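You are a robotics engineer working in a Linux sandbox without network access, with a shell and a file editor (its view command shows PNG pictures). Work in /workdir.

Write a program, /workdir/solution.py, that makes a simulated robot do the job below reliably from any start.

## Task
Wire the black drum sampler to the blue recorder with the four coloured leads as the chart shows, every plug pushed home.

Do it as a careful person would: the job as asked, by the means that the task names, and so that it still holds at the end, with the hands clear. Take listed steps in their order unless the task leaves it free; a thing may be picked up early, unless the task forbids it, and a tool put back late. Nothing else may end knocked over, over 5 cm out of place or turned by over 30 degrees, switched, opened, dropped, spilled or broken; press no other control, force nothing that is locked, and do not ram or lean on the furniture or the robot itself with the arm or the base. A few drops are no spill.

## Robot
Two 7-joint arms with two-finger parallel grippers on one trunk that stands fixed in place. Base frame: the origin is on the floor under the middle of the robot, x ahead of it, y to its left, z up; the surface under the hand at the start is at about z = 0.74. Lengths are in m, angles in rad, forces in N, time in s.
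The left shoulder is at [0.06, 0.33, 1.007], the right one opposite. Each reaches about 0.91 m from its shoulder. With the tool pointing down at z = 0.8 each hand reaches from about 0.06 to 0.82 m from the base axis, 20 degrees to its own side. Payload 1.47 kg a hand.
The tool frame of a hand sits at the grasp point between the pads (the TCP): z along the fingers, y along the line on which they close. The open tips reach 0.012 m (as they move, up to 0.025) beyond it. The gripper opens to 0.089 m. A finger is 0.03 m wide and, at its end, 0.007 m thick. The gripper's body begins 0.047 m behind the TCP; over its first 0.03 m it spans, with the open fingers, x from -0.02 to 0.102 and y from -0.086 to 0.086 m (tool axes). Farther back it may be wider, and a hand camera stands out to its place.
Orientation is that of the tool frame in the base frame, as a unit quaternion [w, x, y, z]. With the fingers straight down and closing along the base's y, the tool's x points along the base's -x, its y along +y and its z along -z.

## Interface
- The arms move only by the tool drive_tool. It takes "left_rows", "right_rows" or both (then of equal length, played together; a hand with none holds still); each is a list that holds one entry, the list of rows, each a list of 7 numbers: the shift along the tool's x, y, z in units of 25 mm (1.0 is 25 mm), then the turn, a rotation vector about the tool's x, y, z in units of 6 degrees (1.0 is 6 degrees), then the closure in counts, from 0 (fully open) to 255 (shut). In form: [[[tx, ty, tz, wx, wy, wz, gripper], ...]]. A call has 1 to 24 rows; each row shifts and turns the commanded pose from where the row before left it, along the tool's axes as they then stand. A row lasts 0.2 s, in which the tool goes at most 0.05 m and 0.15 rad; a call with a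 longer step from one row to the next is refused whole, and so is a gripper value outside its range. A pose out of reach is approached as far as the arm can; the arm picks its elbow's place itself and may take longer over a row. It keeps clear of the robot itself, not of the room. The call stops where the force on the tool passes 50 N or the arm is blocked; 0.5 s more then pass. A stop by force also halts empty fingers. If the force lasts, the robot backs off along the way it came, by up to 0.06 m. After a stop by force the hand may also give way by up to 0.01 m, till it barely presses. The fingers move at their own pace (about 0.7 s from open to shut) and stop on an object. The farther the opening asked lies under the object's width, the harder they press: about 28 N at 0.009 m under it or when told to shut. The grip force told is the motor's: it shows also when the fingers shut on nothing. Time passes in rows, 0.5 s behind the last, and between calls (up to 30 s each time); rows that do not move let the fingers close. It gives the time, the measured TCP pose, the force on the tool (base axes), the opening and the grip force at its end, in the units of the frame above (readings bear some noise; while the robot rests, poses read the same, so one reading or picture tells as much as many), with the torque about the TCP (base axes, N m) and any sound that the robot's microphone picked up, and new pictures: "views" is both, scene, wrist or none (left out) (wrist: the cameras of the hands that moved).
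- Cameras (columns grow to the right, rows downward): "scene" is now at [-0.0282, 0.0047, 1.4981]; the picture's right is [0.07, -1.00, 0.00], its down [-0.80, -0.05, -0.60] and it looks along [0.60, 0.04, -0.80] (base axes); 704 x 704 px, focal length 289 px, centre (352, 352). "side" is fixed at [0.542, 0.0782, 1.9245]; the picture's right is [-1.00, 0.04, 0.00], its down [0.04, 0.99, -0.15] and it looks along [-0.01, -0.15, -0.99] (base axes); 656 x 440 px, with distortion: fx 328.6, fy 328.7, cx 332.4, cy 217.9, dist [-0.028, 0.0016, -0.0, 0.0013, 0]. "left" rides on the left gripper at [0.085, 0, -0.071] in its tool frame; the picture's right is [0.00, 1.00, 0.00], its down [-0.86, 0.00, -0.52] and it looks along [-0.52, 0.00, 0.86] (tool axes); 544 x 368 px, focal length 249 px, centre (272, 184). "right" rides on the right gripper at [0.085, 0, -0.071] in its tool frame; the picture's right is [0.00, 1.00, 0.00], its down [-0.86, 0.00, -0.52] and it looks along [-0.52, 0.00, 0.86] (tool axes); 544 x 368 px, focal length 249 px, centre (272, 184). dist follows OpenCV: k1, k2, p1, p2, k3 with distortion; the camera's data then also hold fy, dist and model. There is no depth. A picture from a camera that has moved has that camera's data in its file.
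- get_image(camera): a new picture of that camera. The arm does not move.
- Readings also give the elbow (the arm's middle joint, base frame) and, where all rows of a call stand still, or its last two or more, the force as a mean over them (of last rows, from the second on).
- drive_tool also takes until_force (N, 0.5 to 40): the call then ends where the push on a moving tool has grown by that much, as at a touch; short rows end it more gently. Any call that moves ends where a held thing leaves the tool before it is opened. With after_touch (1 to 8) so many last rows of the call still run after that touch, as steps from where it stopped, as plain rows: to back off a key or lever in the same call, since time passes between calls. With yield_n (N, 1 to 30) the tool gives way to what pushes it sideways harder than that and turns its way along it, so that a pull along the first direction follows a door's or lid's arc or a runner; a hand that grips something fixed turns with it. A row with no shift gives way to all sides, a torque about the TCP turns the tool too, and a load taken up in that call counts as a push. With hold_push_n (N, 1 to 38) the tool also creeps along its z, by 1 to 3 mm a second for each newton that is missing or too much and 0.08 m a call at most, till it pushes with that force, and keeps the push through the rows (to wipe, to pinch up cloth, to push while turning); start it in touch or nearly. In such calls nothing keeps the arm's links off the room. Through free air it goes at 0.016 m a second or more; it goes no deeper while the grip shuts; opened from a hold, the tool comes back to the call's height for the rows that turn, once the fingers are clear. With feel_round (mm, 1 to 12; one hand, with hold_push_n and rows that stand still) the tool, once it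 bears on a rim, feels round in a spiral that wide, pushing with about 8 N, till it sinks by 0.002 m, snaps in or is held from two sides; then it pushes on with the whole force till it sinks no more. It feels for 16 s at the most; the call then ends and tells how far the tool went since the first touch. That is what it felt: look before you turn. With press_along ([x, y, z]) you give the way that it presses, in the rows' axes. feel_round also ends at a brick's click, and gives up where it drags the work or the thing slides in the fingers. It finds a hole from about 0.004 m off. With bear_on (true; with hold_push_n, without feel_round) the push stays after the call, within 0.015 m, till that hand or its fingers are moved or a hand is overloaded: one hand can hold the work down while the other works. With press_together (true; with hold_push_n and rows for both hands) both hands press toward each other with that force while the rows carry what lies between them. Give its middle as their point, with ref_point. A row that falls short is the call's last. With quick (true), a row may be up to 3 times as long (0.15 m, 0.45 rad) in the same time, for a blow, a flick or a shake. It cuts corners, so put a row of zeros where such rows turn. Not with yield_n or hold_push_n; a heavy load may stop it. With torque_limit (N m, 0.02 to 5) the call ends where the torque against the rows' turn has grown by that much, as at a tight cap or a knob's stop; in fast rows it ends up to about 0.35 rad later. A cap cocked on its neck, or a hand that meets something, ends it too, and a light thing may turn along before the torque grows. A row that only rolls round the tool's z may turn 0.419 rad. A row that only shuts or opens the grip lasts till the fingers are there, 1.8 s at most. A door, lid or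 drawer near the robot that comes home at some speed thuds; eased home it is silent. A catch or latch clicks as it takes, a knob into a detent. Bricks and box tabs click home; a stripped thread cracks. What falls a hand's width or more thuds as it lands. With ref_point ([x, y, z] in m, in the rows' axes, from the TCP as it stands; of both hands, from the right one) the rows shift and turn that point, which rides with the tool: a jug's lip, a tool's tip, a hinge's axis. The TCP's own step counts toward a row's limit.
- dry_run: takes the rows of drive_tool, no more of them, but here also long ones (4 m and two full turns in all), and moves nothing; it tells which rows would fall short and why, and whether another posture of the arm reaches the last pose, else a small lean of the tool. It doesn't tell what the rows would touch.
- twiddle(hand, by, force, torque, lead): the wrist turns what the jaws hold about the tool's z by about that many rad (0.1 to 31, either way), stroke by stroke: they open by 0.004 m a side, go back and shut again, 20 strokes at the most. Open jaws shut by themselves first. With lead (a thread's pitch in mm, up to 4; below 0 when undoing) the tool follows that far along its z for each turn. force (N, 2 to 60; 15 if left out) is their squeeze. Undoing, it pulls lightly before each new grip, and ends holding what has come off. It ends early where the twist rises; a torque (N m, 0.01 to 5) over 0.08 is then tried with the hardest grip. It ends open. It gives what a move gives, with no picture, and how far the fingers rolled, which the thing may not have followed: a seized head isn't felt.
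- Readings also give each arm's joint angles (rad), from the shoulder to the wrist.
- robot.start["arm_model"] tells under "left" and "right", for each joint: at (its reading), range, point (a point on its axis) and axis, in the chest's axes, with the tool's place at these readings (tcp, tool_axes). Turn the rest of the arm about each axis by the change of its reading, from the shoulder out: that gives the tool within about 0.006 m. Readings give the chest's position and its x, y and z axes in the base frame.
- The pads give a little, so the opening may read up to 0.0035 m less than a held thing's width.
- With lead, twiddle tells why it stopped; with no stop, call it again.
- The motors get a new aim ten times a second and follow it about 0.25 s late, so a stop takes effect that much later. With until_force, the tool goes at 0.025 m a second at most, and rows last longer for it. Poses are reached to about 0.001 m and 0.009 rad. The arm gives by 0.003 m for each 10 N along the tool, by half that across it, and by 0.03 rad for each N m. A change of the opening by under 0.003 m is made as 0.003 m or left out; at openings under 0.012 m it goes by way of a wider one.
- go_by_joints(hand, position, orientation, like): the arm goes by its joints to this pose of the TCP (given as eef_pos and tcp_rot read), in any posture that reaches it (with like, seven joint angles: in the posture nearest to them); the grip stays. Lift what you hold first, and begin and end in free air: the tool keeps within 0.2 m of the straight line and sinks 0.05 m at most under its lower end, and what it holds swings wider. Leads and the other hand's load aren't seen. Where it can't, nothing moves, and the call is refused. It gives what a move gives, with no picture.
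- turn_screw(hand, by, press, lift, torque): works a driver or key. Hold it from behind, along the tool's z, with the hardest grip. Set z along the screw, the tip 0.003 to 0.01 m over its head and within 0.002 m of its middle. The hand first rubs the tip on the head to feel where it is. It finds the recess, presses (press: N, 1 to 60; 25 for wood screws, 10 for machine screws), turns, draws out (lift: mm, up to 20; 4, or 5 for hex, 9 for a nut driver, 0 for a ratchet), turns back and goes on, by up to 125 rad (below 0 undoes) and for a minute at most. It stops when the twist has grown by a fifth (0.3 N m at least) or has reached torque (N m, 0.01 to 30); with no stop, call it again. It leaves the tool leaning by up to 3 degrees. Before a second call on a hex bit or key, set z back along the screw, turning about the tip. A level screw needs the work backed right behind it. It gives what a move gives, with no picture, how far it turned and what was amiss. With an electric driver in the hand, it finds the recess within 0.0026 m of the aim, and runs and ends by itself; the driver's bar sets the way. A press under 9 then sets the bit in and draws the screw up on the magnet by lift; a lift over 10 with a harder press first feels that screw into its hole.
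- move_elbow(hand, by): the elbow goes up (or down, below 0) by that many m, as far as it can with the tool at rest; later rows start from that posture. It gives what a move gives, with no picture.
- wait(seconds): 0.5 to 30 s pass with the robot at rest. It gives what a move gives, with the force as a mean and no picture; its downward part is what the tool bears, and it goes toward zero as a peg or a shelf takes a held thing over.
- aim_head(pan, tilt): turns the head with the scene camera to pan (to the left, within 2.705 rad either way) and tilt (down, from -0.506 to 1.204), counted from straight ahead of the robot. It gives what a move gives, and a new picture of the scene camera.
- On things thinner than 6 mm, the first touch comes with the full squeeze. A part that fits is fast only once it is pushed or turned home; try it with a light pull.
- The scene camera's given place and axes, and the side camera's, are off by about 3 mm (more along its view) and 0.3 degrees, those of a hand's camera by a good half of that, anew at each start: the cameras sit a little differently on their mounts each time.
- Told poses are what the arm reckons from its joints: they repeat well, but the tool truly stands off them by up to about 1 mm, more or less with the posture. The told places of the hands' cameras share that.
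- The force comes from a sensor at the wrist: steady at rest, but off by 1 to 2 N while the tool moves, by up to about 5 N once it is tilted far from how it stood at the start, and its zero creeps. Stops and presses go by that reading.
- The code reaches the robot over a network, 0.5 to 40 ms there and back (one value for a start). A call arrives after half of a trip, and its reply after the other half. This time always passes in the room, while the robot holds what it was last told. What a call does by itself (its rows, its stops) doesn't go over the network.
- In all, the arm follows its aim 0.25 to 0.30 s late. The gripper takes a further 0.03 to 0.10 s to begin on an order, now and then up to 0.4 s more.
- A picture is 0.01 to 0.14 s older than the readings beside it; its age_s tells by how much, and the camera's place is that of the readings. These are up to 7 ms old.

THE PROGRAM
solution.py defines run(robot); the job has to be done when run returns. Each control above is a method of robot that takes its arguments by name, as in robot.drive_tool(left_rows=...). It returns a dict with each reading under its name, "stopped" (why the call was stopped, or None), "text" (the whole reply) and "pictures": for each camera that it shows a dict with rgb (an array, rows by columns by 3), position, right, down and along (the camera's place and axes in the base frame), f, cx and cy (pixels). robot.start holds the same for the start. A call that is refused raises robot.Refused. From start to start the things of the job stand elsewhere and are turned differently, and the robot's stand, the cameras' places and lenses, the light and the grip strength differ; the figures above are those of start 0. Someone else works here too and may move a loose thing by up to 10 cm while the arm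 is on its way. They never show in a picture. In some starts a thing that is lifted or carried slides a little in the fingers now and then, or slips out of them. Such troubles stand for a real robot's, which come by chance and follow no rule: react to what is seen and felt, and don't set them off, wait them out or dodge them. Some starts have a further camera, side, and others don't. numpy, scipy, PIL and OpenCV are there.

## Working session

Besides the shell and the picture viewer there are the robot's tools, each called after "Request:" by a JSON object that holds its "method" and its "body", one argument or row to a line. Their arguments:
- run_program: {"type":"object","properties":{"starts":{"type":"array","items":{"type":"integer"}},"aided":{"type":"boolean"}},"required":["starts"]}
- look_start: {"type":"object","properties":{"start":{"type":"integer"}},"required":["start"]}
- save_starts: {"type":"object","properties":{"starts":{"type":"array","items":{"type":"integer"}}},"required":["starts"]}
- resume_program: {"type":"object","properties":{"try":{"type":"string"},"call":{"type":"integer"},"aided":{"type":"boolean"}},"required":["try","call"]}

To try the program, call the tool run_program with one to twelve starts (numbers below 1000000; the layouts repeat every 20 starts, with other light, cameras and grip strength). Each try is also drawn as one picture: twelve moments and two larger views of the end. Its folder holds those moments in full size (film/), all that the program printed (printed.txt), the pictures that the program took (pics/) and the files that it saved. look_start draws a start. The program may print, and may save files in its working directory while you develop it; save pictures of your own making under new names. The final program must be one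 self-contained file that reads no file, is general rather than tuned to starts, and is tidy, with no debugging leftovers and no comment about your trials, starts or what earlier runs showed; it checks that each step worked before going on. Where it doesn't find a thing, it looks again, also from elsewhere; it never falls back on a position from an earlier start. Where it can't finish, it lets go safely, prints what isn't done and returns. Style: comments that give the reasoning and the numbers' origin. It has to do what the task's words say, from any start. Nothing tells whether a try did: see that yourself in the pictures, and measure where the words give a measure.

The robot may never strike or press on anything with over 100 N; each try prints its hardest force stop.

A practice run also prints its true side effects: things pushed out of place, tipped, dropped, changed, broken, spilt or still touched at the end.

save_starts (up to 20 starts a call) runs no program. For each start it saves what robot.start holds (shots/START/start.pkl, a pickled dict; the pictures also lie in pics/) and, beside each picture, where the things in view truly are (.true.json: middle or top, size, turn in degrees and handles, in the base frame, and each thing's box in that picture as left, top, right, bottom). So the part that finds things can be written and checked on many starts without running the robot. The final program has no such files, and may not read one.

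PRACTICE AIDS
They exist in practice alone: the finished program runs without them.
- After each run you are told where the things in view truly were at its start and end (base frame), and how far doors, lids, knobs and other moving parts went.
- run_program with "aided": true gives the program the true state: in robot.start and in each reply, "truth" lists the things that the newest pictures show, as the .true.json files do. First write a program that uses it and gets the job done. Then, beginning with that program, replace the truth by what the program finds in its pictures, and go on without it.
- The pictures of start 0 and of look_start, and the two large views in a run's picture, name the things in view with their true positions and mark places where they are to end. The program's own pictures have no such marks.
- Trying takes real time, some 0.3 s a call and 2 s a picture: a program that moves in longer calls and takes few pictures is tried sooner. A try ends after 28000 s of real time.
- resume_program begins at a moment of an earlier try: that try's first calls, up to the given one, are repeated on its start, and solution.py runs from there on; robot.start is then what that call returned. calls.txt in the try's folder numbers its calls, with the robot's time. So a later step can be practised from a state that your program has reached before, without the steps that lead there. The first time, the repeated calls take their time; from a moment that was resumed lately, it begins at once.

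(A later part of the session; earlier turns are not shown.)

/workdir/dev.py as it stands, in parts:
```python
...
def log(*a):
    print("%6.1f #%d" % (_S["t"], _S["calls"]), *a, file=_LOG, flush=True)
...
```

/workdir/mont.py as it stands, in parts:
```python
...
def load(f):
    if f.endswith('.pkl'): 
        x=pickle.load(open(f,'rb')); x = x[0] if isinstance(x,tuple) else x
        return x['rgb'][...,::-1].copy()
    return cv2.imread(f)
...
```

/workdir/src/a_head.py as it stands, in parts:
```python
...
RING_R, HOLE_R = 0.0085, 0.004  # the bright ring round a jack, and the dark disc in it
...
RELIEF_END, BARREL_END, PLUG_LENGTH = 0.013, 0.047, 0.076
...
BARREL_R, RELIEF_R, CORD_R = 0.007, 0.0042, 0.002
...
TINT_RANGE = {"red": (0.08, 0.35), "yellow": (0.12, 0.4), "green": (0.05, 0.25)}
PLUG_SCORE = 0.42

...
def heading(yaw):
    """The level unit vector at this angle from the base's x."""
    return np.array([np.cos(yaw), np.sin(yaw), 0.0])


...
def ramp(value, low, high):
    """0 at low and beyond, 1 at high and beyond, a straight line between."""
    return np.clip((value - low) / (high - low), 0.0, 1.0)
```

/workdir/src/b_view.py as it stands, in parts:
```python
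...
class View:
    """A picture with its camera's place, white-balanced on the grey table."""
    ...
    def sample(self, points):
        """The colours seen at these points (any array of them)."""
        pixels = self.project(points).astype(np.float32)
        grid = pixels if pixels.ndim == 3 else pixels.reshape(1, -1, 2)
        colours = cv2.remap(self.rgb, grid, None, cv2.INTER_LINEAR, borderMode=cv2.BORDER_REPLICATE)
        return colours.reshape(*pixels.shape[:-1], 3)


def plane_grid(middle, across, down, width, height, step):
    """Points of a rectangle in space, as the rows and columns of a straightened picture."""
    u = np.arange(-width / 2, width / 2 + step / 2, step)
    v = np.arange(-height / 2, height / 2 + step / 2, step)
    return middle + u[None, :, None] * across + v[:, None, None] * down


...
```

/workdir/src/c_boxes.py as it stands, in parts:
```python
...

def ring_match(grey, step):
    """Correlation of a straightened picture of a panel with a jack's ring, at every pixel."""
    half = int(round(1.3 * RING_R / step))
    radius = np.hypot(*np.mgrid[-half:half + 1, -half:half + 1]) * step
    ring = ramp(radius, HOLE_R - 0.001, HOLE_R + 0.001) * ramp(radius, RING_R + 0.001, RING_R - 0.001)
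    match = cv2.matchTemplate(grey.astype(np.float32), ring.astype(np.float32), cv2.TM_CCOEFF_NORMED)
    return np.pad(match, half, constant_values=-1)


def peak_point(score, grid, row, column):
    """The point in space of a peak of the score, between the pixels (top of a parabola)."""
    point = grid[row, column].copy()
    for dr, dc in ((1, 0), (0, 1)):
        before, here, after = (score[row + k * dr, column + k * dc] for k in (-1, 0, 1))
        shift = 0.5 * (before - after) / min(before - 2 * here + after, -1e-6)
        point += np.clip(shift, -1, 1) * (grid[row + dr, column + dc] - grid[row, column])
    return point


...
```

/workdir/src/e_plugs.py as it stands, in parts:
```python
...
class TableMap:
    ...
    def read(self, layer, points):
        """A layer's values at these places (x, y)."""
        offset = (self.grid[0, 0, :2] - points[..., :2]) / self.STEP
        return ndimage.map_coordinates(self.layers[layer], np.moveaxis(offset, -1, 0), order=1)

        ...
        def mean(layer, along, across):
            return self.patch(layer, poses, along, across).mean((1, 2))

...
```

```bash
cd /workdir && cat > t_strip.py <<'E'
import pickle, glob, sys
exec(''.join(open(f).read() for f in sorted(glob.glob('src/[a-e]_*.py'))))
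ims=[]
for s in (18,9,5):
    for f in sorted(glob.glob(f'runs/008_start{s}/rec*ready.pkl')):
        d=pickle.load(open(f,'rb'))
        v=View(d['pic']); p,R=d['pose']; aside=R[:,1]; fw=R@[-np.cos(d['pitch']),0,np.sin(d['pitch'])]
        tail=p+R@d['point']-0.024*fw
        t=d['true']; e=np.array(t['centre'])-(tail+0.038*fw); tail=tail+(e@fw)*fw
        g=plane_grid(tail+0.035*fw,-aside,-fw,0.024,0.12,0.00025); im=np.clip(v.sample(g)*1.3,0,255).astype(np.uint8)[...,::-1].copy()
        n=np.cross(fw,aside); eye=v.position-tail
        for s0,up in ((0,.0025),(.013,.0042),(.047,.007)):
            a=s0+up*(s0-eye@fw)/(eye@n-up); r=int((0.095-a)/0.00025); cv2.line(im,(0,r),(14,r),(255,255,0),1); cv2.line(im,(82,r),(96,r),(255,255,0),1)
        ims.append(im)
cv2.imwrite('tmp/m.png',np.vstack([np.hstack(ims[:13]),np.hstack(ims[13:26])]))
E
python3 t_strip.py
```

```text
(no output)
```

View /workdir/tmp/m.png

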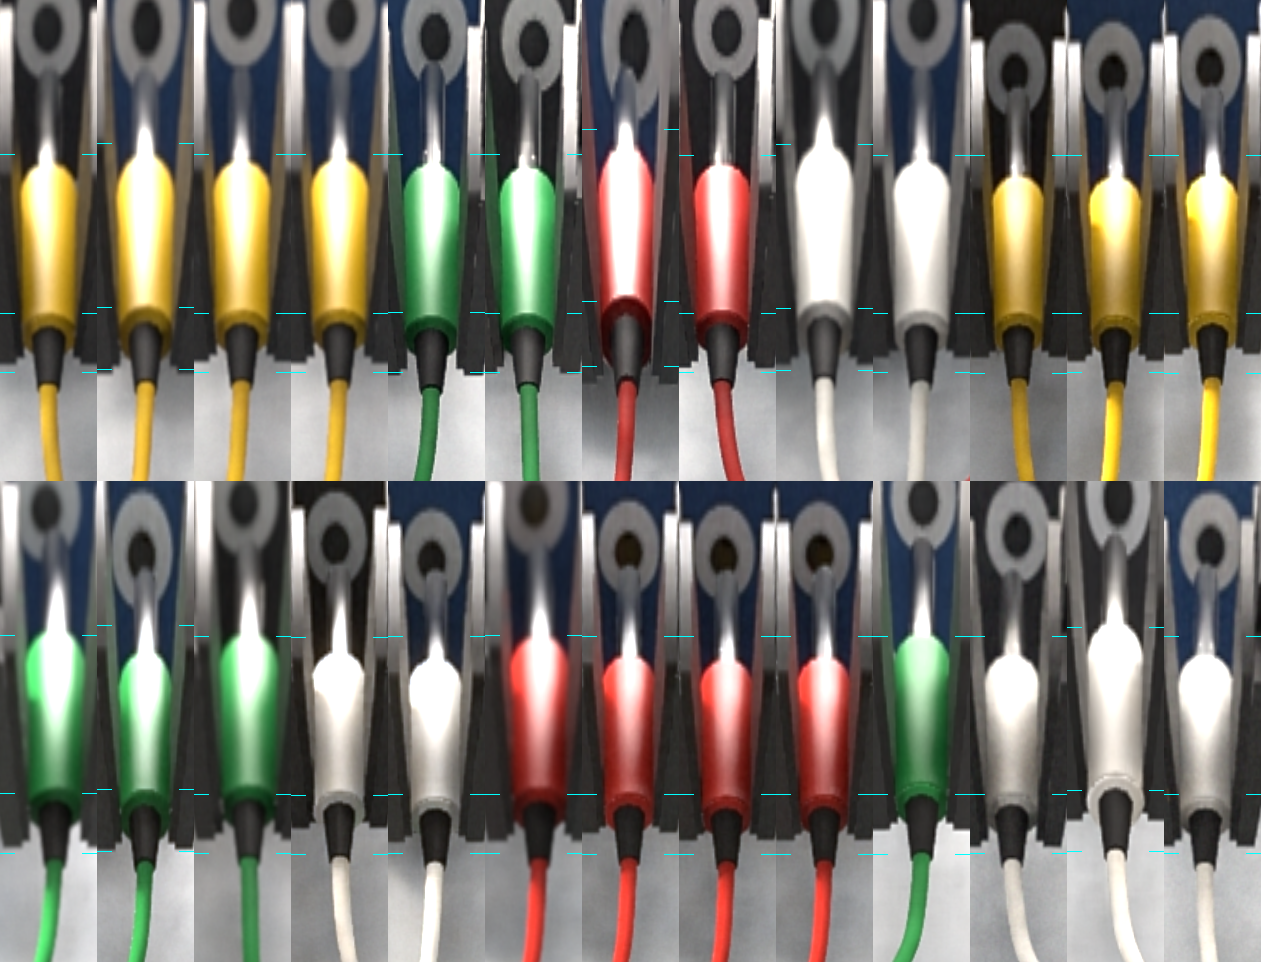

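```bash
cd /workdir && cat > src/e_view_in_hand.py <<'E'
# ---------------------------------------------------------------------------------------------
# A plug in the fingers, and the jack before it

def plug_in_fingers(view, tail, forward, aside, colour):
    """Compares a held plug with where it is believed to be (its tail's place, and two of its axes).

    Goes by the two sharpest edges: where the cord meets the relief, and the barrel's front.
    Returns how far the plug has slid forward, how much longer it looks (it tilts up, or is
    nearer) and how far aside it shows; or None if it isn't there.
    """
    step = 0.00025
    along, across = np.arange(-0.02, 0.08, step), np.arange(-0.007, 0.007 + step / 2, step)
    rgb = view.sample(tail + along[None, :, None] * forward + across[:, None, None] * aside)
    paint = np.log(np.maximum(rgb @ PAINT[colour], 0) + 25)
    eye = view.position - tail

    def edge(lines, up, low, high):
        """The steepest fall, forward, along these lines, for an edge this far over the plug's axis."""
        places = along - up * (along - eye @ forward) / (eye @ np.cross(forward, aside))
        fall = -ndimage.gaussian_filter1d(paint[lines].mean(0), 3, order=1) * 0.003 / step
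        best = np.argmax(np.where((places > low) & (places < high), fall, -np.inf))
        return places[best], fall[best], best

    rear, rear_fall, column = edge(np.abs(across) < 0.0016, CORD_R, -0.013, 0.011)
    front, front_fall, _ = edge(np.abs(np.abs(across) - 0.004) < 0.001, 0.0057,
                                rear + BARREL_END - 0.012, rear + BARREL_END + 0.012)
    if min(rear_fall, front_fall) < 0.3:
        return None
    # The cord, just behind the relief, marks the middle line.
    cord = paint[:, max(column - 10, 0):column - 3].mean(1)
    body = paint[:, column + 80:column + 140].mean(1)
    return (rear + front - BARREL_END) / 2, front - rear - BARREL_END, rear_fall, front_fall


def ring_over_pin(view, jack, yaw):
    """Where on the panel the ring shows, within 7 mm of this jack's place; or None."""
    step, half = 0.00025, 40
    # The straightened picture leans with the hand, so that the pin always comes from below.
    aside = view.axes[0] - (view.axes[0] @ heading(yaw)) * heading(yaw)
    aside /= np.linalg.norm(aside)
    grid = plane_grid(jack, aside, np.cross(aside, heading(yaw)), 0.034, 0.034, step)
    down, across = np.mgrid[-half:half + 1, -half:half + 1] * step
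    radius = np.hypot(down, across)
    # The pin hides the ring's foot, and the fingers come close to its sides.
    shown = (radius < 0.01) & (np.abs(across) < RING_R) & ((down < 0.001) | (np.abs(across) > 0.005))
    score = cv2.matchTemplate(view.sample(grid)[..., 0], ring_shape(radius), cv2.TM_CCOEFF_NORMED,
                              mask=shown.astype(np.float32))
    row, column = np.unravel_index(np.argmax(np.nan_to_num(score)), score.shape)
    return grid[row + half, column + half] if score[row, column] > 0.6 else None


E
python3 - <<'E'
s=open('/workdir/src/c_boxes.py').read()
a=s.index('def ring_match'); b=s.index('def peak_point')
s=s[:a]+'''def ring_shape(radius):
    """The brightness of a jack's ring at these distances from its middle."""
    ring = ramp(radius, HOLE_R - 0.001, HOLE_R + 0.001) * ramp(radius, RING_R + 0.001, RING_R - 0.001)
    return ring.astype(np.float32)


def ring_match(grey, step):
    """Correlation of a straightened picture of a panel with a jack's ring, at every pixel."""
    half = int(round(1.3 * RING_R / step))
    ring = ring_shape(np.hypot(*np.mgrid[-half:half + 1, -half:half + 1]) * step)
    return np.pad(cv2.matchTemplate(grey, ring, cv2.TM_CCOEFF_NORMED), half, constant_values=-1)


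'''+s[b:]
open('/workdir/src/c_boxes.py','w').write(s)
s=open('/workdir/src/a_head.py').read()
s=s.replace('PLUG_SCORE =','PAINT = {"red": (1, -1, 0), "yellow": (1, 0, -1), "green": (-1, 1, 0), "white": (1, 0, 0)}\nPLUG_SCORE =')
open('/workdir/src/a_head.py','w').write(s)
s=open('/workdir/src/e_view_in_hand.py').read()
a=s.index('    # The cord, just'); b=s.index('def ring_over')
s=s[:a]+'''    # The barrel's middle line lies halfway between its two sides, where the fingers begin.
    barrel = paint[:, column + 80:column + 140].mean(1)
    slope = ndimage.gaussian_filter1d(barrel, 2, order=1)
    sides = across[np.argmax(slope * (across < -0.004))], across[np.argmin(slope * (across > 0.004))]
    return (rear + front - BARREL_END) / 2, front - rear - BARREL_END, np.mean(sides), rear_fall, front_fall, sides[1] - sides[0]


'''+s[b:]
s=s.replace("np.arange(-0.007, 0.007 + step / 2, step)","np.arange(-0.012, 0.012 + step / 2, step)")
open('/workdir/src/e_view_in_hand.py','w').write(s)
E
cat > t_hand.py <<'E'
import pickle, glob, sys
exec(''.join(open(f).read() for f in sorted(glob.glob('src/[a-e]_*.py'))))
np.set_printoptions(precision=1, suppress=True)
FY={18:(0.640,0.0),9:(0.590,0.05),5:(0.540,0.0)}
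for s in (18,9,5):
    for f in sorted(glob.glob(f'runs/008_start{s}/rec*ready.pkl')):
        d=pickle.load(open(f,'rb'))
        v=View(d['pic']); p,R=d['pose']; aside=R[:,1]; fw=R@[-np.cos(d['pitch']),0,np.sin(d['pitch'])]
        tail=p+R@d['point']-0.024*fw
        r=plug_in_fingers(v,tail,fw,aside,d['colour'])
        t=d['true']; e=np.array(t['centre'])-(tail+0.038*fw)
        out='%d %s %-6s p%.2f %s true slide %.1f dz %.1f tilt %d'%(s,f.split('rec')[1][:2],d['colour'],d['pitch'],None if r is None else np.array(r)*[1000,1000,1000,1,1,1000],e@fw*1000,e[2]*1000,t['tilt'])
        if r:
            fx,y0=FY[s]; ys=y0+np.array([.165,.125,.085,.045,-.045,-.085,-.125,-.165]); jy=ys[np.argmin(abs(ys-tail[1]))]
            tip=tail+0.076*fw
            q=ring_over_pin(v,tip+0.01*fw,0.0); 
            out+=' | aside %.1f (true %.1f)'%(((q-tip)@aside-r[2])*1000,(jy-t['centre'][1])*1000)
        print(out)
E
python3 t_hand.py
```

```text
18 02 yellow p0.00 [-0.6  1.2  0.1  2.   1.2 14.3] true slide 0.9 dz -1.2 tilt 90 | aside 0.1 (true 0.0)
18 05 yellow p0.14 [-0.6  0.6  0.1  1.8  1.5 14.3] true slide 0.9 dz -1.3 tilt 90 | aside -0.4 (true -1.0)
18 08 yellow p0.00 [-0.4  0.5  0.5  1.7  1.7 14.5] true slide 0.4 dz -1.1 tilt 90 | aside -0.3 (true -1.0)
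18 11 yellow p0.00 [ 0.1  0.9  0.3  1.7  1.8 14. ] true slide 0.6 dz -0.6 tilt 90 | aside -0.7 (true -1.0)
18 14 green  p0.00 [ 0.7  1.7  1.1  1.   0.6 13.8] true slide 2.9 dz 0.3 tilt 92 | aside -0.6 (true -1.0)
18 17 green  p0.00 [-0.3 -0.9  1.3  1.2  0.8 13.5] true slide 2.4 dz -0.3 tilt 90 | aside -0.8 (true -2.0)
18 20 red    p0.28 [-1.7 -1.3  0.9  1.3  0.5 13.8] true slide 1.5 dz -0.8 tilt 90 | aside -1.9 (true -2.0)
18 23 red    p0.00 [-0.8 -0.4  1.1  1.1  0.9 13.8] true slide 0.9 dz -0.1 tilt 90 | aside -0.6 (true -1.0)
18 26 white  p0.14 [-0.7  2.3  0.1  1.3  1.4 13.8] true slide -0.4 dz 0.1 tilt 90 | aside -0.1 (true 0.0)
18 29 white  p0.00 [-2.1  1.   0.3  1.3  1.8 13.5] true slide -1.0 dz -1.0 tilt 90 | aside -0.8 (true 0.0)
9 02 yellow p0.00 [-3.  -3.2  0.1  1.5  1.3 13.3] true slide -0.7 dz 0.0 tilt 90 | aside 0.4 (true 1.0)
9 05 yellow p0.00 [-2.4 -2.5  0.   1.5  1.5 13.5] true slide 0.3 dz -0.7 tilt 90 | aside 0.5 (true 0.0)
9 08 yellow p0.00 [-2.6 -2.9  0.   1.7  1.4 13.5] true slide -0.8 dz 0.4 tilt 90 | aside 0.5 (true 1.0)
9 11 green  p0.00 [ 2.3  2.5 -1.7  0.8  0.5 13.5] true slide 1.9 dz 0.0 tilt 92 | aside 1.8 (true 2.0)
9 14 green  p0.14 [-6.1 -3.5  0.1  1.2  0.7 12.8] true slide -2.8 dz 0.5 tilt 90 | aside 0.9 (true 1.0)
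9 17 green  p0.00 [ 0.9  1.7 -1.5  0.9  0.8 14. ] true slide 0.2 dz 0.2 tilt 90 | aside 0.8 (true 1.0)
9 20 white  p0.00 [-3.6 -2.6 -0.6  1.5  1.7 13.8] true slide -2.1 dz 0.2 tilt 90 | aside 1.4 (true 1.0)
9 23 white  p0.00 [-3.2 -3.2  0.1  1.7  1.6 15.3] true slide -0.2 dz 0.1 tilt 91 | aside 0.6 (true 1.0)
9 26 red    p0.00 [ 0.6  1.6 -1.2  1.1  1.  14. ] true slide 0.3 dz -0.5 tilt 90 | aside 0.5 (true 1.0)
9 29 red    p0.00 [-2.8 -2.9  0.5  1.6  1.3 13. ] true slide -1.0 dz -0.3 tilt 90 | aside -0.0 (true 0.0)
9 32 red    p0.00 [-2.8 -3.   0.5  1.4  1.3 13. ] true slide -0.1 dz 0.0 tilt 90 | aside 0.2 (true 0.0)
9 35 red    p0.00 [-1.9 -3.   0.3  1.5  1.4 13. ] true slide 0.5 dz 0.1 tilt 90 | aside 0.5 (true 1.0)
5 02 green  p0.00 [-0.9  0.5  0.   1.4  0.8 13.5] true slide -2.1 dz 0.2 tilt 90 | aside -0.5 (true 0.0)
5 05 white  p0.00 [-2.  -2.3  1.9  1.3  0.7 16.3] true slide 0.1 dz -0.5 tilt 88 | aside -1.6 (true -2.0)
5 08 white  p0.14 [-2.2  0.9  0.6  1.8  1.3 15.3] true slide -3.8 dz 0.6 tilt 90 | aside -1.4 (true -1.0)
5 11 white  p0.00 [-2.7 -3.2  2.   1.1  0.6 16. ] true slide 0.7 dz -0.2 tilt 91 | aside -1.5 (true -2.0)
```

```bash
cd /workdir && ls && cat build.sh exp.sh && cat src/a_head.py src/b_view.py
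```

```text
base.py
build.sh
dev.py
exp.sh
geo.py
kin.py
mont.py
pics
runs
shots
solution.py
src
start0
sv
t_boxes.py
t_hand.py
t_ortho.py
t_plugs.py
t_strip.py
tmp
#!/bin/bash
cd /workdir; cat src/*.py > solution.py; [ "$1" = final ] || cat dev.py >> solution.py; python3 -c "import ast;ast.parse(open('/workdir/solution.py').read())"
#!/bin/bash
# exp.sh file: solution = src + dev hooks + experiment's run()
cd /workdir; cat src/*.py dev.py $1 > solution.py; python3 -c "import ast;ast.parse(open('/workdir/solution.py').read())"
"""Wires the drum sampler to the recorder with four leads, as the chart on the table shows.

The head camera finds the recorder; the hand cameras then measure the jacks and read the chart.
Each plug is found on the table, gripped by its barrel, measured in the fingers, pushed into its
jack until it stands against the panel, and checked.  A plug that can't be gripped where it lies
is first drawn into the open by its cord.  Lengths are in m, angles in rad, forces in N.
"""
import itertools

import cv2
import numpy as np
from scipy import ndimage
from scipy.optimize import least_squares, linear_sum_assignment, minimize
from scipy.spatial import ConvexHull
from scipy.spatial.transform import Rotation

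# ---------------------------------------------------------------------------------------------
# Sizes of the things.  The table's height is the task's; the rest was measured in the hand
# cameras' pictures and by touch.
TABLE_Z = 0.74
JACK_Z = TABLE_Z + 0.045        # the jacks' axes
JACK_PITCH = 0.040
RING_R, HOLE_R = 0.0085, 0.004  # the bright ring round a jack, and the dark disc in it
BOX_WIDTH, BOX_DEPTH, BOX_TOP = 0.170, 0.092, TABLE_Z + 0.082
BOX_SPACING = 0.21              # middle to middle; only used to aim the first look
CHART_WIDTH, CHART_HEIGHT, CHART_LEAN = 0.42, 0.265, 0.45
BAR_LENGTH = 0.203

# A plug, along its axis from the tail where the cord leaves it: black strain relief, coloured
# barrel, metal pin.
RELIEF_END, BARREL_END, PLUG_LENGTH = 0.013, 0.047, 0.076
BARREL_MIDDLE = (RELIEF_END + BARREL_END) / 2
BARREL_R, RELIEF_R, CORD_R = 0.007, 0.0042, 0.002
CORD_LENGTH = 0.42
PLUG_Z = TABLE_Z + BARREL_R     # axis of a plug that lies on the table
COLOURS = ("red", "yellow", "green", "white")
TINT_RANGE = {"red": (0.08, 0.35), "yellow": (0.12, 0.4), "green": (0.05, 0.25)}
PAINT = {"red": (1, -1, 0), "yellow": (1, 0, -1), "green": (-1, 1, 0), "white": (1, 0, 0)}
PLUG_SCORE = 0.42

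TIP_Z = 0.0247                  # the nearly shut fingertips beyond the TCP, felt on the table
FINGER_HALF = 0.016

X, Y, Z = np.eye(3)


def heading(yaw):
    """The level unit vector at this angle from the base's x."""
    return np.array([np.cos(yaw), np.sin(yaw), 0.0])


def wrap(angle):
    return (angle + np.pi) % (2 * np.pi) - np.pi


def ramp(value, low, high):
    """0 at low and beyond, 1 at high and beyond, a straight line between."""
    return np.clip((value - low) / (high - low), 0.0, 1.0)


# ---------------------------------------------------------------------------------------------
# Pictures

class View:
    """A picture with its camera's place, white-balanced on the grey table."""

    def __init__(self, picture):
        self.position = np.array(picture["position"], float)
        self.axes = np.array([picture[k] for k in ("right", "down", "along")], float)
        self.f = picture["f"]
        self.centre = np.array([picture["cx"], picture["cy"]]) - 0.5
        self.rgb = picture["rgb"].astype(np.float32)
        self.rgb /= self._cast()

    def _cast(self):
        """The commonest tint among the well-lit pixels: that of the table, walls and chart."""
        pixels = cv2.blur(self.rgb, (5, 5))[::4, ::4].reshape(-1, 3) + 1
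        pixels = pixels[(pixels[:, 1] > 0.7 * np.median(pixels[:, 1])) & (pixels.max(1) < 250)]
        if len(pixels) == 0:
            return np.ones(3, np.float32)
        tint = np.log(pixels / pixels[:, 1:2])
        middle = np.zeros(3)
        for reach in (0.45, 0.25, 0.15):
            near = np.linalg.norm(tint - middle, axis=1) < reach
            if near.any():
                middle = np.median(tint[near], axis=0)
        return np.exp(middle).astype(np.float32)

    def project(self, points):
        local = (np.asarray(points) - self.position) @ self.axes.T
        return self.centre + self.f * local[..., :2] / np.maximum(local[..., 2:], 1e-3)

    def on_level(self, pixels, z):
        """Where the rays of these pixels meet the level plane at z."""
        flat = (np.asarray(pixels, float) - self.centre) / self.f
        rays = flat @ self.axes[:2] + self.axes[2]
        return self.position + rays * (z - self.position[2]) / rays[..., 2:]

    def sees(self, points):
        pixels = self.project(points)
        return np.all((pixels > 1) & (pixels < np.array(self.rgb.shape[1::-1]) - 2), axis=-1)

    def sample(self, points):
        """The colours seen at these points (any array of them)."""
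        pixels = self.project(points).astype(np.float32)
        grid = pixels if pixels.ndim == 3 else pixels.reshape(1, -1, 2)
        colours = cv2.remap(self.rgb, grid, None, cv2.INTER_LINEAR, borderMode=cv2.BORDER_REPLICATE)
        return colours.reshape(*pixels.shape[:-1], 3)


def plane_grid(middle, across, down, width, height, step):
    """Points of a rectangle in space, as the rows and columns of a straightened picture."""
    u = np.arange(-width / 2, width / 2 + step / 2, step)
    v = np.arange(-height / 2, height / 2 + step / 2, step)
    return middle + u[None, :, None] * across + v[:, None, None] * down


def tints(rgb):
    """How red, yellow, green and blue each colour is: about 0 for grey, 0.3 to 0.7 for a lead."""
    red, green, blue = np.moveaxis(rgb, -1, 0) / (rgb.max(-1) + 12.0)
    return {"red": red - green - np.abs(green - blue),
            "yellow": green - blue - 1.5 * np.maximum(np.abs(red - green - 0.15) - 0.12, 0.0),
            "green": green - np.maximum(red, blue),
            "blue": blue - red}
```

```bash
cd /workdir && cat src/c_boxes.py
```

```text
# ---------------------------------------------------------------------------------------------
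# The two boxes and the chart

class Panel:
    """A box's front with its row of four jacks, numbered from the left."""

    def __init__(self, x, y, z, yaw):
        self.middle = np.array([x, y, z])
        self.yaw = yaw
        self.inward = heading(yaw)
        self.left = heading(yaw + np.pi / 2)

    def jack(self, index):
        return self.middle + (1.5 - index) * JACK_PITCH * self.left

    def jacks(self):
        return np.array([self.jack(i) for i in range(4)])


def find_recorder(view):
    """The middle of the recorder's front, to a few cm, from its blue; None if it isn't seen."""
    step = 0.003
    grid = plane_grid(np.array([0.62, 0.0, JACK_Z]), -Y, -X, 1.3, 0.7, step)
    blue = ((tints(view.sample(grid))["blue"] > 0.27) & view.sees(grid)).astype(np.uint8)
    # Closing joins what lettering and glare cut apart.
    blue = cv2.morphologyEx(blue, cv2.MORPH_OPEN, np.ones((2, 2)))
    blue = cv2.morphologyEx(blue, cv2.MORPH_CLOSE, np.ones((7, 7)))
    _, _, stats, _ = cv2.connectedComponentsWithStats(blue)
    for column, row, width, height, area in sorted(stats[1:].tolist(), key=lambda s: -s[4]):
        if 0.7 < width * step / BOX_WIDTH < 1.5 and area * step ** 2 > 0.004:
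            # The blob's near edge is the box's foot, which lies lower than the plane of the grid.
            foot = view.project(grid[row + height - 1, column + width // 2])
            return view.on_level(foot, TABLE_Z) + (JACK_Z - TABLE_Z) * Z
    return None


def ring_shape(radius):
    """The brightness of a jack's ring at these distances from its middle."""
    ring = ramp(radius, HOLE_R - 0.001, HOLE_R + 0.001) * ramp(radius, RING_R + 0.001, RING_R - 0.001)
    return ring.astype(np.float32)


def ring_match(grey, step):
    """Correlation of a straightened picture of a panel with a jack's ring, at every pixel."""
    half = int(round(1.3 * RING_R / step))
    ring = ring_shape(np.hypot(*np.mgrid[-half:half + 1, -half:half + 1]) * step)
    return np.pad(cv2.matchTemplate(grey, ring, cv2.TM_CCOEFF_NORMED), half, constant_values=-1)


def peak_point(score, grid, row, column):
    """The point in space of a peak of the score, between the pixels (top of a parabola)."""
    point = grid[row, column].copy()
    for dr, dc in ((1, 0), (0, 1)):
        before, here, after = (score[row + k * dr, column + k * dc] for k in (-1, 0, 1))
        shift = 0.5 * (before - after) / min(before - 2 * here + after, -1e-6)
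        point += np.clip(shift, -1, 1) * (grid[row + dr, column + dc] - grid[row, column])
    return point


def find_jack_rows(view, about):
    """The pixels of each whole row of four jacks near this point, by the box's name."""
    step = 0.0005
    grid = plane_grid(about, -Y, -Z, 0.56, 0.11, step)
    score = ring_match(view.sample(grid).mean(-1), step)
    peaks = (score == ndimage.maximum_filter(score, 21)) & (score > 0.55) & view.sees(grid)
    pixels = np.array([view.project(peak_point(score, grid, r, c)) for r, c in zip(*np.nonzero(peaks))])
    quality = score[peaks]
    if len(pixels) < 4:
        return {}
    # At the jacks' height, a true row is straight and has the jacks' pitch; letters don't.
    points = view.on_level(pixels, JACK_Z)
    rows = {}
    for first, last in itertools.permutations(range(len(points)), 2):
        span = points[first] - points[last]
        if abs(np.linalg.norm(span) - 3 * JACK_PITCH) > 0.005 or span[1] < 2.6 * JACK_PITCH:
            continue
        expected = points[first] - np.outer(np.arange(4) / 3, span)
        distance = np.linalg.norm(expected[:, None] - points[None], axis=-1)
        if distance.min(1).max() > 0.004:
            continue
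        members = distance.argmin(1)
        paint = np.median(view.sample((expected[1:] + expected[:-1]) / 2), axis=0)
        name = "recorder" if tints(paint)["blue"] > 0.27 else "sampler"
        if name not in rows or quality[members].mean() > rows[name][0]:
            rows[name] = quality[members].mean(), pixels[members]
    return {name: row[1] for name, row in rows.items()}


def fit_panel(sightings):
    """The panel that explains these (view, four pixels) pairs best."""
    def misfit(pose):
        jacks = Panel(*pose).jacks()
        errors = [(view.project(jacks) - pixels).ravel() for view, pixels in sightings]
        # The known height steadies the depth: 2 mm (the camera's error) counts as half a pixel.
        return np.append(np.concatenate(errors), (pose[2] - JACK_Z) / 0.004)

    view, pixels = sightings[0]
    start = np.append(view.on_level(pixels, JACK_Z).mean(0), 0.0)
    return Panel(*least_squares(misfit, start, x_scale=[0.001, 0.001, 0.001, 0.01]).x)


def glyph(ink):
    """The writing in a patch of ink strengths, cut out and stretched to one size; or None."""
    labels, count = ndimage.label(ink > 0.45 * np.percentile(ink, 98))
    sizes = np.bincount(labels.ravel())
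    sizes[0] = 0
    if count == 0:
        return None
    rows, columns = np.nonzero(sizes[labels] > 0.12 * sizes.max())
    cut = ink[rows.min():rows.max() + 1, columns.min():columns.max() + 1].astype(np.float32)
    cut = cv2.GaussianBlur(cv2.resize(cut, (64, 24), interpolation=cv2.INTER_AREA), (0, 0), 1.5)
    cut -= cut.mean()
    return cut / (np.linalg.norm(cut) + 1e-9)


def panel_labels(view, panel):
    """The white writing over each of the four jacks."""
    labels = []
    for jack in panel.jacks():
        grid = plane_grid(jack + 0.0205 * Z, -panel.left, -Z, JACK_PITCH - 0.001, 0.019, 0.0004)
        grey = view.sample(grid).mean(-1)
        labels.append(glyph(grey - np.percentile(grey, 25)))
    return labels


def match_writing(on_chart, on_panel):
    """For each text of the chart the jack with the same text; None unless that is clear."""
    if any(g is None for g in on_chart + on_panel):
        return None
    likeness = np.array([[np.sum(a * b) for b in on_panel] for a in on_chart])
    totals = sorted((likeness[range(4), order].sum(), order) for order in itertools.permutations(range(4)))
    (second, _), (best, order) = totals[-2:]
    return order if best > 1.4 and best - second > 0.2 else None


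def read_chart(view, about, labels):
    """Reads the chart that stands near this point.

    Each row has the name of a sampler jack, a bar in a lead's colour and the number of a
    recorder jack.  Names and numbers are told by their likeness to the writing on the panels.
    Returns ({colour: {box: jack index}}, middle of the bars), or None.
    """
    step = 0.001
    up = Z * np.cos(CHART_LEAN) + X * np.sin(CHART_LEAN)
    grid = plane_grid(about, -Y, -up, 0.76, 0.36, step)
    rgb = view.sample(grid)
    tint = tints(rgb)
    bars = {}
    for colour in COLOURS[:3]:
        _, _, stats, _ = cv2.connectedComponentsWithStats((tint[colour] > 0.2).astype(np.uint8))
        fitting = [s for s in stats[1:] if 0.13 < s[2] * step < 0.3 and s[3] * step < 0.05]
        if not fitting:
            return None
        column, row, width, height, _ = max(fitting, key=lambda s: s[4])
        bars[colour] = column, column + width, row + height / 2
    left, right, _ = np.median(list(bars.values()), axis=0)
    length = right - left
    grey = rgb.mean(-1).astype(np.float32)
    ink = 1 - grey / (cv2.morphologyEx(grey, cv2.MORPH_CLOSE, np.ones((21, 21))) + 1)

    def strip(row, pitch, start, end):
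        """The ink of a row between two places that are counted in bar lengths from the bar's left."""
        return ink[max(int(row - 0.48 * pitch), 0):int(row + 0.48 * pitch),
                   max(int(left + start * length), 0):int(left + end * length)]

    # The white bar is only outlined.  It is the row that fills a gap between the coloured ones,
    # or else the neighbouring row that has a number.
    levels = sorted(bar[2] for bar in bars.values())
    pitch = np.diff(levels).min()
    free = [row for row in (levels[0] - pitch, levels[0] + pitch, levels[1] + pitch, levels[2] + pitch)
            if np.abs(row - np.array(levels)).min() > 0.5 * pitch and pitch < row < len(ink) - pitch]
    if not free:
        return None
    rows = {colour: bar[2] for colour, bar in bars.items()}
    rows["white"] = max(free, key=lambda row: (strip(row, pitch, 1.05, 1.3) > 0.3).any(1).sum())
    names = match_writing([glyph(strip(rows[c], 0.8 * pitch, -0.62, -0.03)) for c in COLOURS], labels["sampler"])
    numbers = match_writing([glyph(strip(rows[c], pitch, 1.05, 1.27)) for c in COLOURS], labels["recorder"])
    if names is None or numbers is None:
        return None
    wiring = {c: {"sampler": names[i], "recorder": numbers[i]} for i, c in enumerate(COLOURS)}
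    # The bars' true length tells how far along the ray the chart stands.
    seen = grid[int(np.mean(list(rows.values()))), int(left + length / 2)]
    return wiring, view.position + (seen - view.position) * BAR_LENGTH / (length * step)
```

```bash
cd /workdir && cat src/d_shapes.py src/e_plugs.py src/e_view_in_hand.py
```

```text
# ---------------------------------------------------------------------------------------------
# Shapes that the gripper keeps clear of, and that hide parts of a picture

class Solid:
    """A convex body, given by its corners."""

    def __init__(self, corners):
        self.corners = np.array(corners)
        self.faces = ConvexHull(self.corners).equations

    def distance(self, points):
        """How far the nearest of the points stays outside (a little more, near a corner)."""
        return (points @ self.faces[:, :3].T + self.faces[:, 3]).max(1).min()


def block(origin, yaw, along, across, heights):
    """An upright block with these (from, to) extents about a point, turned by yaw."""
    return Solid([origin + a * heading(yaw) + b * heading(yaw + np.pi / 2) + h * Z
                  for a in along for b in across for h in heights])


def box_solid(panel):
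    return block(panel.middle * (1, 1, 0), panel.yaw, (0, BOX_DEPTH), (-BOX_WIDTH / 2, BOX_WIDTH / 2),
                 (TABLE_Z, BOX_TOP))


def chart_solid(bars, yaw):
    """The leaning board and its prop.  The bars' middle lies 0.035 right of the board's."""
    slope = np.tan(CHART_LEAN)
    foot = bars + 0.035 * heading(yaw + np.pi / 2) - (bars[2] - TABLE_Z) * (Z + slope * heading(yaw))
    outline = (0, 0), (slope * CHART_HEIGHT, CHART_HEIGHT), (0.19, 0)
    return Solid([foot + a * heading(yaw) + h * Z + side * CHART_WIDTH / 2 * heading(yaw + np.pi / 2)
                  for a, h in outline for side in (-1, 1)])


def finger_sections(gap):
    """(z, inner y, outer y) along a finger in the tool's frame, from its tip to its knuckle."""
    tip = TIP_Z - 0.012 * ramp(gap, 0.035, 0.089)
    widths = (0.0, 0.007), (0.018, 0.007), (0.022, 0.010), (0.036, 0.011), (0.042, 0.018), (0.054, 0.033)
    return [(tip - up, gap / 2, gap / 2 + width) for up, width in widths]


def gripper_points(gap):
    """Points all over the outside of the gripper, its camera and the wrist, in the tool's frame."""
    points = [(x, side * y, z) for z, inner, outer in finger_sections(gap)
              for x in (-FINGER_HALF, 0, FINGER_HALF) for y in (inner, outer) for side in (-1, 1)]
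    # The body's figures are the task's; with the fingers nearly shut its links stand in to 0.06.
    half = max(0.06, gap / 2 + 0.042)
    for z in (-0.047, -0.06, -0.08, -0.11):
        points += [(x, y, z) for x in (-0.02, 0, 0.02) for y in np.linspace(-half, half, 7)]
        points += [(x, y, z) for x in (0.04, 0.06, 0.08, 0.102) for y in np.linspace(-0.045, 0.045, 5)]
    points += [(0.048 * np.cos(a), 0.048 * np.sin(a), z)
               for a in np.arange(0, 2 * np.pi, np.pi / 6) for z in np.arange(-0.09, -0.3, -0.03)]
    return np.array(points)


def finger_solids(position, rotation, gap):
    """The two fingers of a hand in this pose."""
    return [Solid([position + rotation @ (x, side * y, z) for z, inner, outer in finger_sections(gap)
                   for x in (-FINGER_HALF, FINGER_HALF) for y in (inner, outer)]) for side in (-1, 1)]


# ---------------------------------------------------------------------------------------------
# Plugs and cords on the table

class Plug:
    """A plug that lies on the table: the middle of its barrel and the way its pin points."""

    def __init__(self, colour, middle, yaw, score=0.0):
        self.colour, self.middle, self.yaw, self.score = colour, middle, wrap(yaw), score

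    def at(self, along):
        """The point of its axis so far from its tail."""
        return self.middle + (along - BARREL_MIDDLE) * heading(self.yaw)

    def solid(self):
        return block(self.at(0), self.yaw, (0, PLUG_LENGTH), (-BARREL_R, BARREL_R), (-BARREL_R, BARREL_R))


class TableMap:
    """A picture straightened onto the plugs' level, a millimetre to the pixel, and what is where in it.

    The layers run from 0 to 1: one for each lead's colour, and "dark" for small black things.
    """
    STEP = 0.001

    def __init__(self, view, middle, width, depth, hiding):
        self.grid = plane_grid(np.array([*middle[:2], PLUG_Z]), -Y, -X, width, depth, self.STEP)
        self.eye = view.position
        hidden = np.zeros(view.rgb.shape[:2], np.uint8)
        for solid in hiding:
            outline = cv2.convexHull(np.clip(view.project(solid.corners), -5000, 5000).astype(np.int32))
            cv2.fillConvexPoly(hidden, outline, 1)
        hidden = cv2.remap(hidden, view.project(self.grid).astype(np.float32), None, cv2.INTER_NEAREST)
        self.seen = view.sees(self.grid) & (hidden == 0)
        rgb = view.sample(self.grid)
        grey = cv2.GaussianBlur(rgb.mean(-1), (0, 0), 0.7)
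        # A median over three barrel widths gives the table's brightness, in light and in shade.
        table = cv2.medianBlur(np.clip(grey, 0, 255).astype(np.uint8), 41) + 1.0
        tint = tints(rgb)
        self.layers = {c: ramp(tint[c], *TINT_RANGE[c]) for c in COLOURS[:3]}
        colourless = ramp(np.ptp(rgb, axis=-1) / (grey + 12), 0.4, 0.25)
        # In bright light the white runs into the camera's limit and has less to spare.
        spare = np.clip(0.45 * (255 / table - 1), 0.08, 0.22)
        self.layers["white"] = ramp((grey / table - 1) / spare, 0.2, 1.0) * colourless
        self.layers["dark"] = ramp(rgb.max(-1) / table, 0.85, 0.45)
        self.layers["seen"] = 1.0
        self.layers = {k: (layer * self.seen).astype(np.float32) for k, layer in self.layers.items()}

    def read(self, layer, points):
        """A layer's values at these places (x, y)."""
        offset = (self.grid[0, 0, :2] - points[..., :2]) / self.STEP
        return ndimage.map_coordinates(self.layers[layer], np.moveaxis(offset, -1, 0), order=1)

    def shows(self, plug):
        """Whether the place of this plug is in plain view."""
        return self.read("seen", np.array([plug.at(s) for s in np.linspace(-0.02, BARREL_END + 0.01, 8)])).min() > 0.9

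    def patch(self, layer, poses, along, across):
        """A layer at these mm along and across a plug, for each pose (x, y, yaw): [pose, across, along]."""
        x, y, yaw = np.atleast_2d(poses).T[:, :, None, None]
        a, b = np.array(np.meshgrid(along, across)) * 0.001
        points = [x + a * np.cos(yaw) - b * np.sin(yaw), y + a * np.sin(yaw) + b * np.cos(yaw)]
        return self.read(layer, np.stack(points, -1))

    def likeness(self, colour, poses):
        """How like a plug the map is with the barrel's middle at each pose; 1 at best."""
        def mean(layer, along, across):
            return self.patch(layer, poses, along, across).mean((1, 2))

        barrel = (mean(colour, np.linspace(-16, 16, 9), (-5, -4, 0, 4, 5))
                  - mean(colour, np.linspace(-14, 14, 5), (-12, -9.5, 9.5, 12))
                  - 0.5 * mean(colour, (-25, -22, 22, 25), (-6, 6)))
        relief = mean("dark", (-27, -24.5, -22), (-1.5, 0, 1.5)) - 0.7 * mean("dark", (-27, -24), (-8, 8))
        cord = self.patch(colour, poses, (-38, -42, -46), np.linspace(-8, 8, 11)).max(1).mean(1)
        return np.maximum(barrel - 0.2, 0) / 0.8 * (0.15 + 0.55 * relief + 0.3 * cord)

    def centred(self, colour, pose):
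        """The pose moved onto the middle line of barrel and relief, and between the barrel's ends."""
        across, along = np.arange(-10, 10.1, 0.5), np.arange(-27, 27.1, 1.0)
        for _ in range(3):
            body = self.patch(colour, pose, along, across)[0]
            relief = self.patch("dark", pose, along, across)[0] * (np.abs(across) < 6)[:, None]
            mass = np.where(along < -21, relief ** 2, body * (np.abs(along) < 15)) + 1e-6
            slope, side = np.polyfit(along, across @ mass / mass.sum(0), 1, w=np.sqrt(mass.sum(0)))
            # Beside the pin and the relief the colour ends sharply; glare only pales the middle.
            edges = body[(np.abs(across) > 3.7) & (np.abs(across) < 6)].mean(0)
            edges = ramp(edges / (np.median(edges[np.abs(along) < 12]) + 1e-6), 0.3, 0.7) + 1e-6
            shift = along @ edges / edges.sum() * heading(pose[2]) + side * heading(pose[2] + np.pi / 2)
            pose = pose + (*shift[:2] * 0.001, slope)
        return pose

    def plugs(self, colour):
        """The plugs of this colour, the clearest first."""
        # A 9 mm mean keeps a barrel and loses a cord.
        thick = cv2.blur(cv2.blur(self.layers[colour], (9, 9)), (5, 5))
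        alone = thick - cv2.blur(self.layers[colour], (33, 33))
        peaks = (alone == ndimage.maximum_filter(alone, 13)) & (alone > 0.25)
        found = []
        for seed in self.grid[peaks][np.argsort(-alone[peaks])[:40]]:
            trials = np.array([[*(seed + shift * heading(yaw))[:2], yaw]
                               for yaw in np.arange(0, 2 * np.pi, np.pi / 18) for shift in np.arange(-4, 5) * 0.003])
            scores = self.likeness(colour, trials)
            if scores.max() > 0.6 * PLUG_SCORE:
                pose = self.centred(colour, trials[scores.argmax()])
                score = max(self.likeness(colour, pose)[0], scores.max())
                if score > PLUG_SCORE:
                    found.append(Plug(colour, np.array([*pose[:2], PLUG_Z]), pose[2], score))
        return distinct(found)


def distinct(plugs):
    """Of plugs that share a barrel or a relief only the clearest; the clearest first."""
    kept = []
    for plug in sorted(plugs, key=lambda p: -p.score):
        if all(np.linalg.norm(plug.at(along) - other.at(along)) > 0.011
               for other in kept for along in (RELIEF_END / 2, BARREL_MIDDLE)):
            kept.append(plug)
    return kept


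# ---------------------------------------------------------------------------------------------
# A plug in the fingers, and the jack before it

def plug_in_fingers(view, tail, forward, aside, colour):
    """Compares a held plug with where it is believed to be (its tail's place, and two of its axes).

    Goes by the two sharpest edges: where the cord meets the relief, and the barrel's front.
    Returns how far the plug has slid forward, how much longer it looks (it tilts up, or is
    nearer) and how far aside it shows; or None if it isn't there.
    """
    step = 0.00025
    along, across = np.arange(-0.02, 0.08, step), np.arange(-0.012, 0.012 + step / 2, step)
    rgb = view.sample(tail + along[None, :, None] * forward + across[:, None, None] * aside)
    paint = np.log(np.maximum(rgb @ PAINT[colour], 0) + 25)
    eye = view.position - tail

    def edge(lines, up, low, high):
        """The steepest fall, forward, along these lines, for an edge this far over the plug's axis."""
        places = along - up * (along - eye @ forward) / (eye @ np.cross(forward, aside))
        fall = -ndimage.gaussian_filter1d(paint[lines].mean(0), 3, order=1) * 0.003 / step
        best = np.argmax(np.where((places > low) & (places < high), fall, -np.inf))
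        return places[best], fall[best], best

    rear, rear_fall, column = edge(np.abs(across) < 0.0016, CORD_R, -0.013, 0.011)
    front, front_fall, _ = edge(np.abs(np.abs(across) - 0.004) < 0.001, 0.0057,
                                rear + BARREL_END - 0.012, rear + BARREL_END + 0.012)
    if min(rear_fall, front_fall) < 0.3:
        return None
    # The barrel's middle line lies halfway between its two sides, where the fingers begin.
    barrel = paint[:, column + 80:column + 140].mean(1)
    slope = ndimage.gaussian_filter1d(barrel, 2, order=1)
    sides = across[np.argmax(slope * (across < -0.004))], across[np.argmin(slope * (across > 0.004))]
    return (rear + front - BARREL_END) / 2, front - rear - BARREL_END, np.mean(sides), rear_fall, front_fall, sides[1] - sides[0]


def ring_over_pin(view, jack, yaw):
    """Where on the panel the ring shows, within 7 mm of this jack's place; or None."""
    step, half = 0.00025, 40
    # The straightened picture leans with the hand, so that the pin always comes from below.
    aside = view.axes[0] - (view.axes[0] @ heading(yaw)) * heading(yaw)
    aside /= np.linalg.norm(aside)
    grid = plane_grid(jack, aside, np.cross(aside, heading(yaw)), 0.034, 0.034, step)
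    down, across = np.mgrid[-half:half + 1, -half:half + 1] * step
    radius = np.hypot(down, across)
    # The pin hides the ring's foot, and the fingers come close to its sides.
    shown = (radius < 0.01) & (np.abs(across) < RING_R) & ((down < 0.001) | (np.abs(across) > 0.005))
    score = cv2.matchTemplate(view.sample(grid)[..., 0], ring_shape(radius), cv2.TM_CCOEFF_NORMED,
                              mask=shown.astype(np.float32))
    row, column = np.unravel_index(np.argmax(np.nan_to_num(score)), score.shape)
    return grid[row + half, column + half] if score[row, column] > 0.6 else None
```

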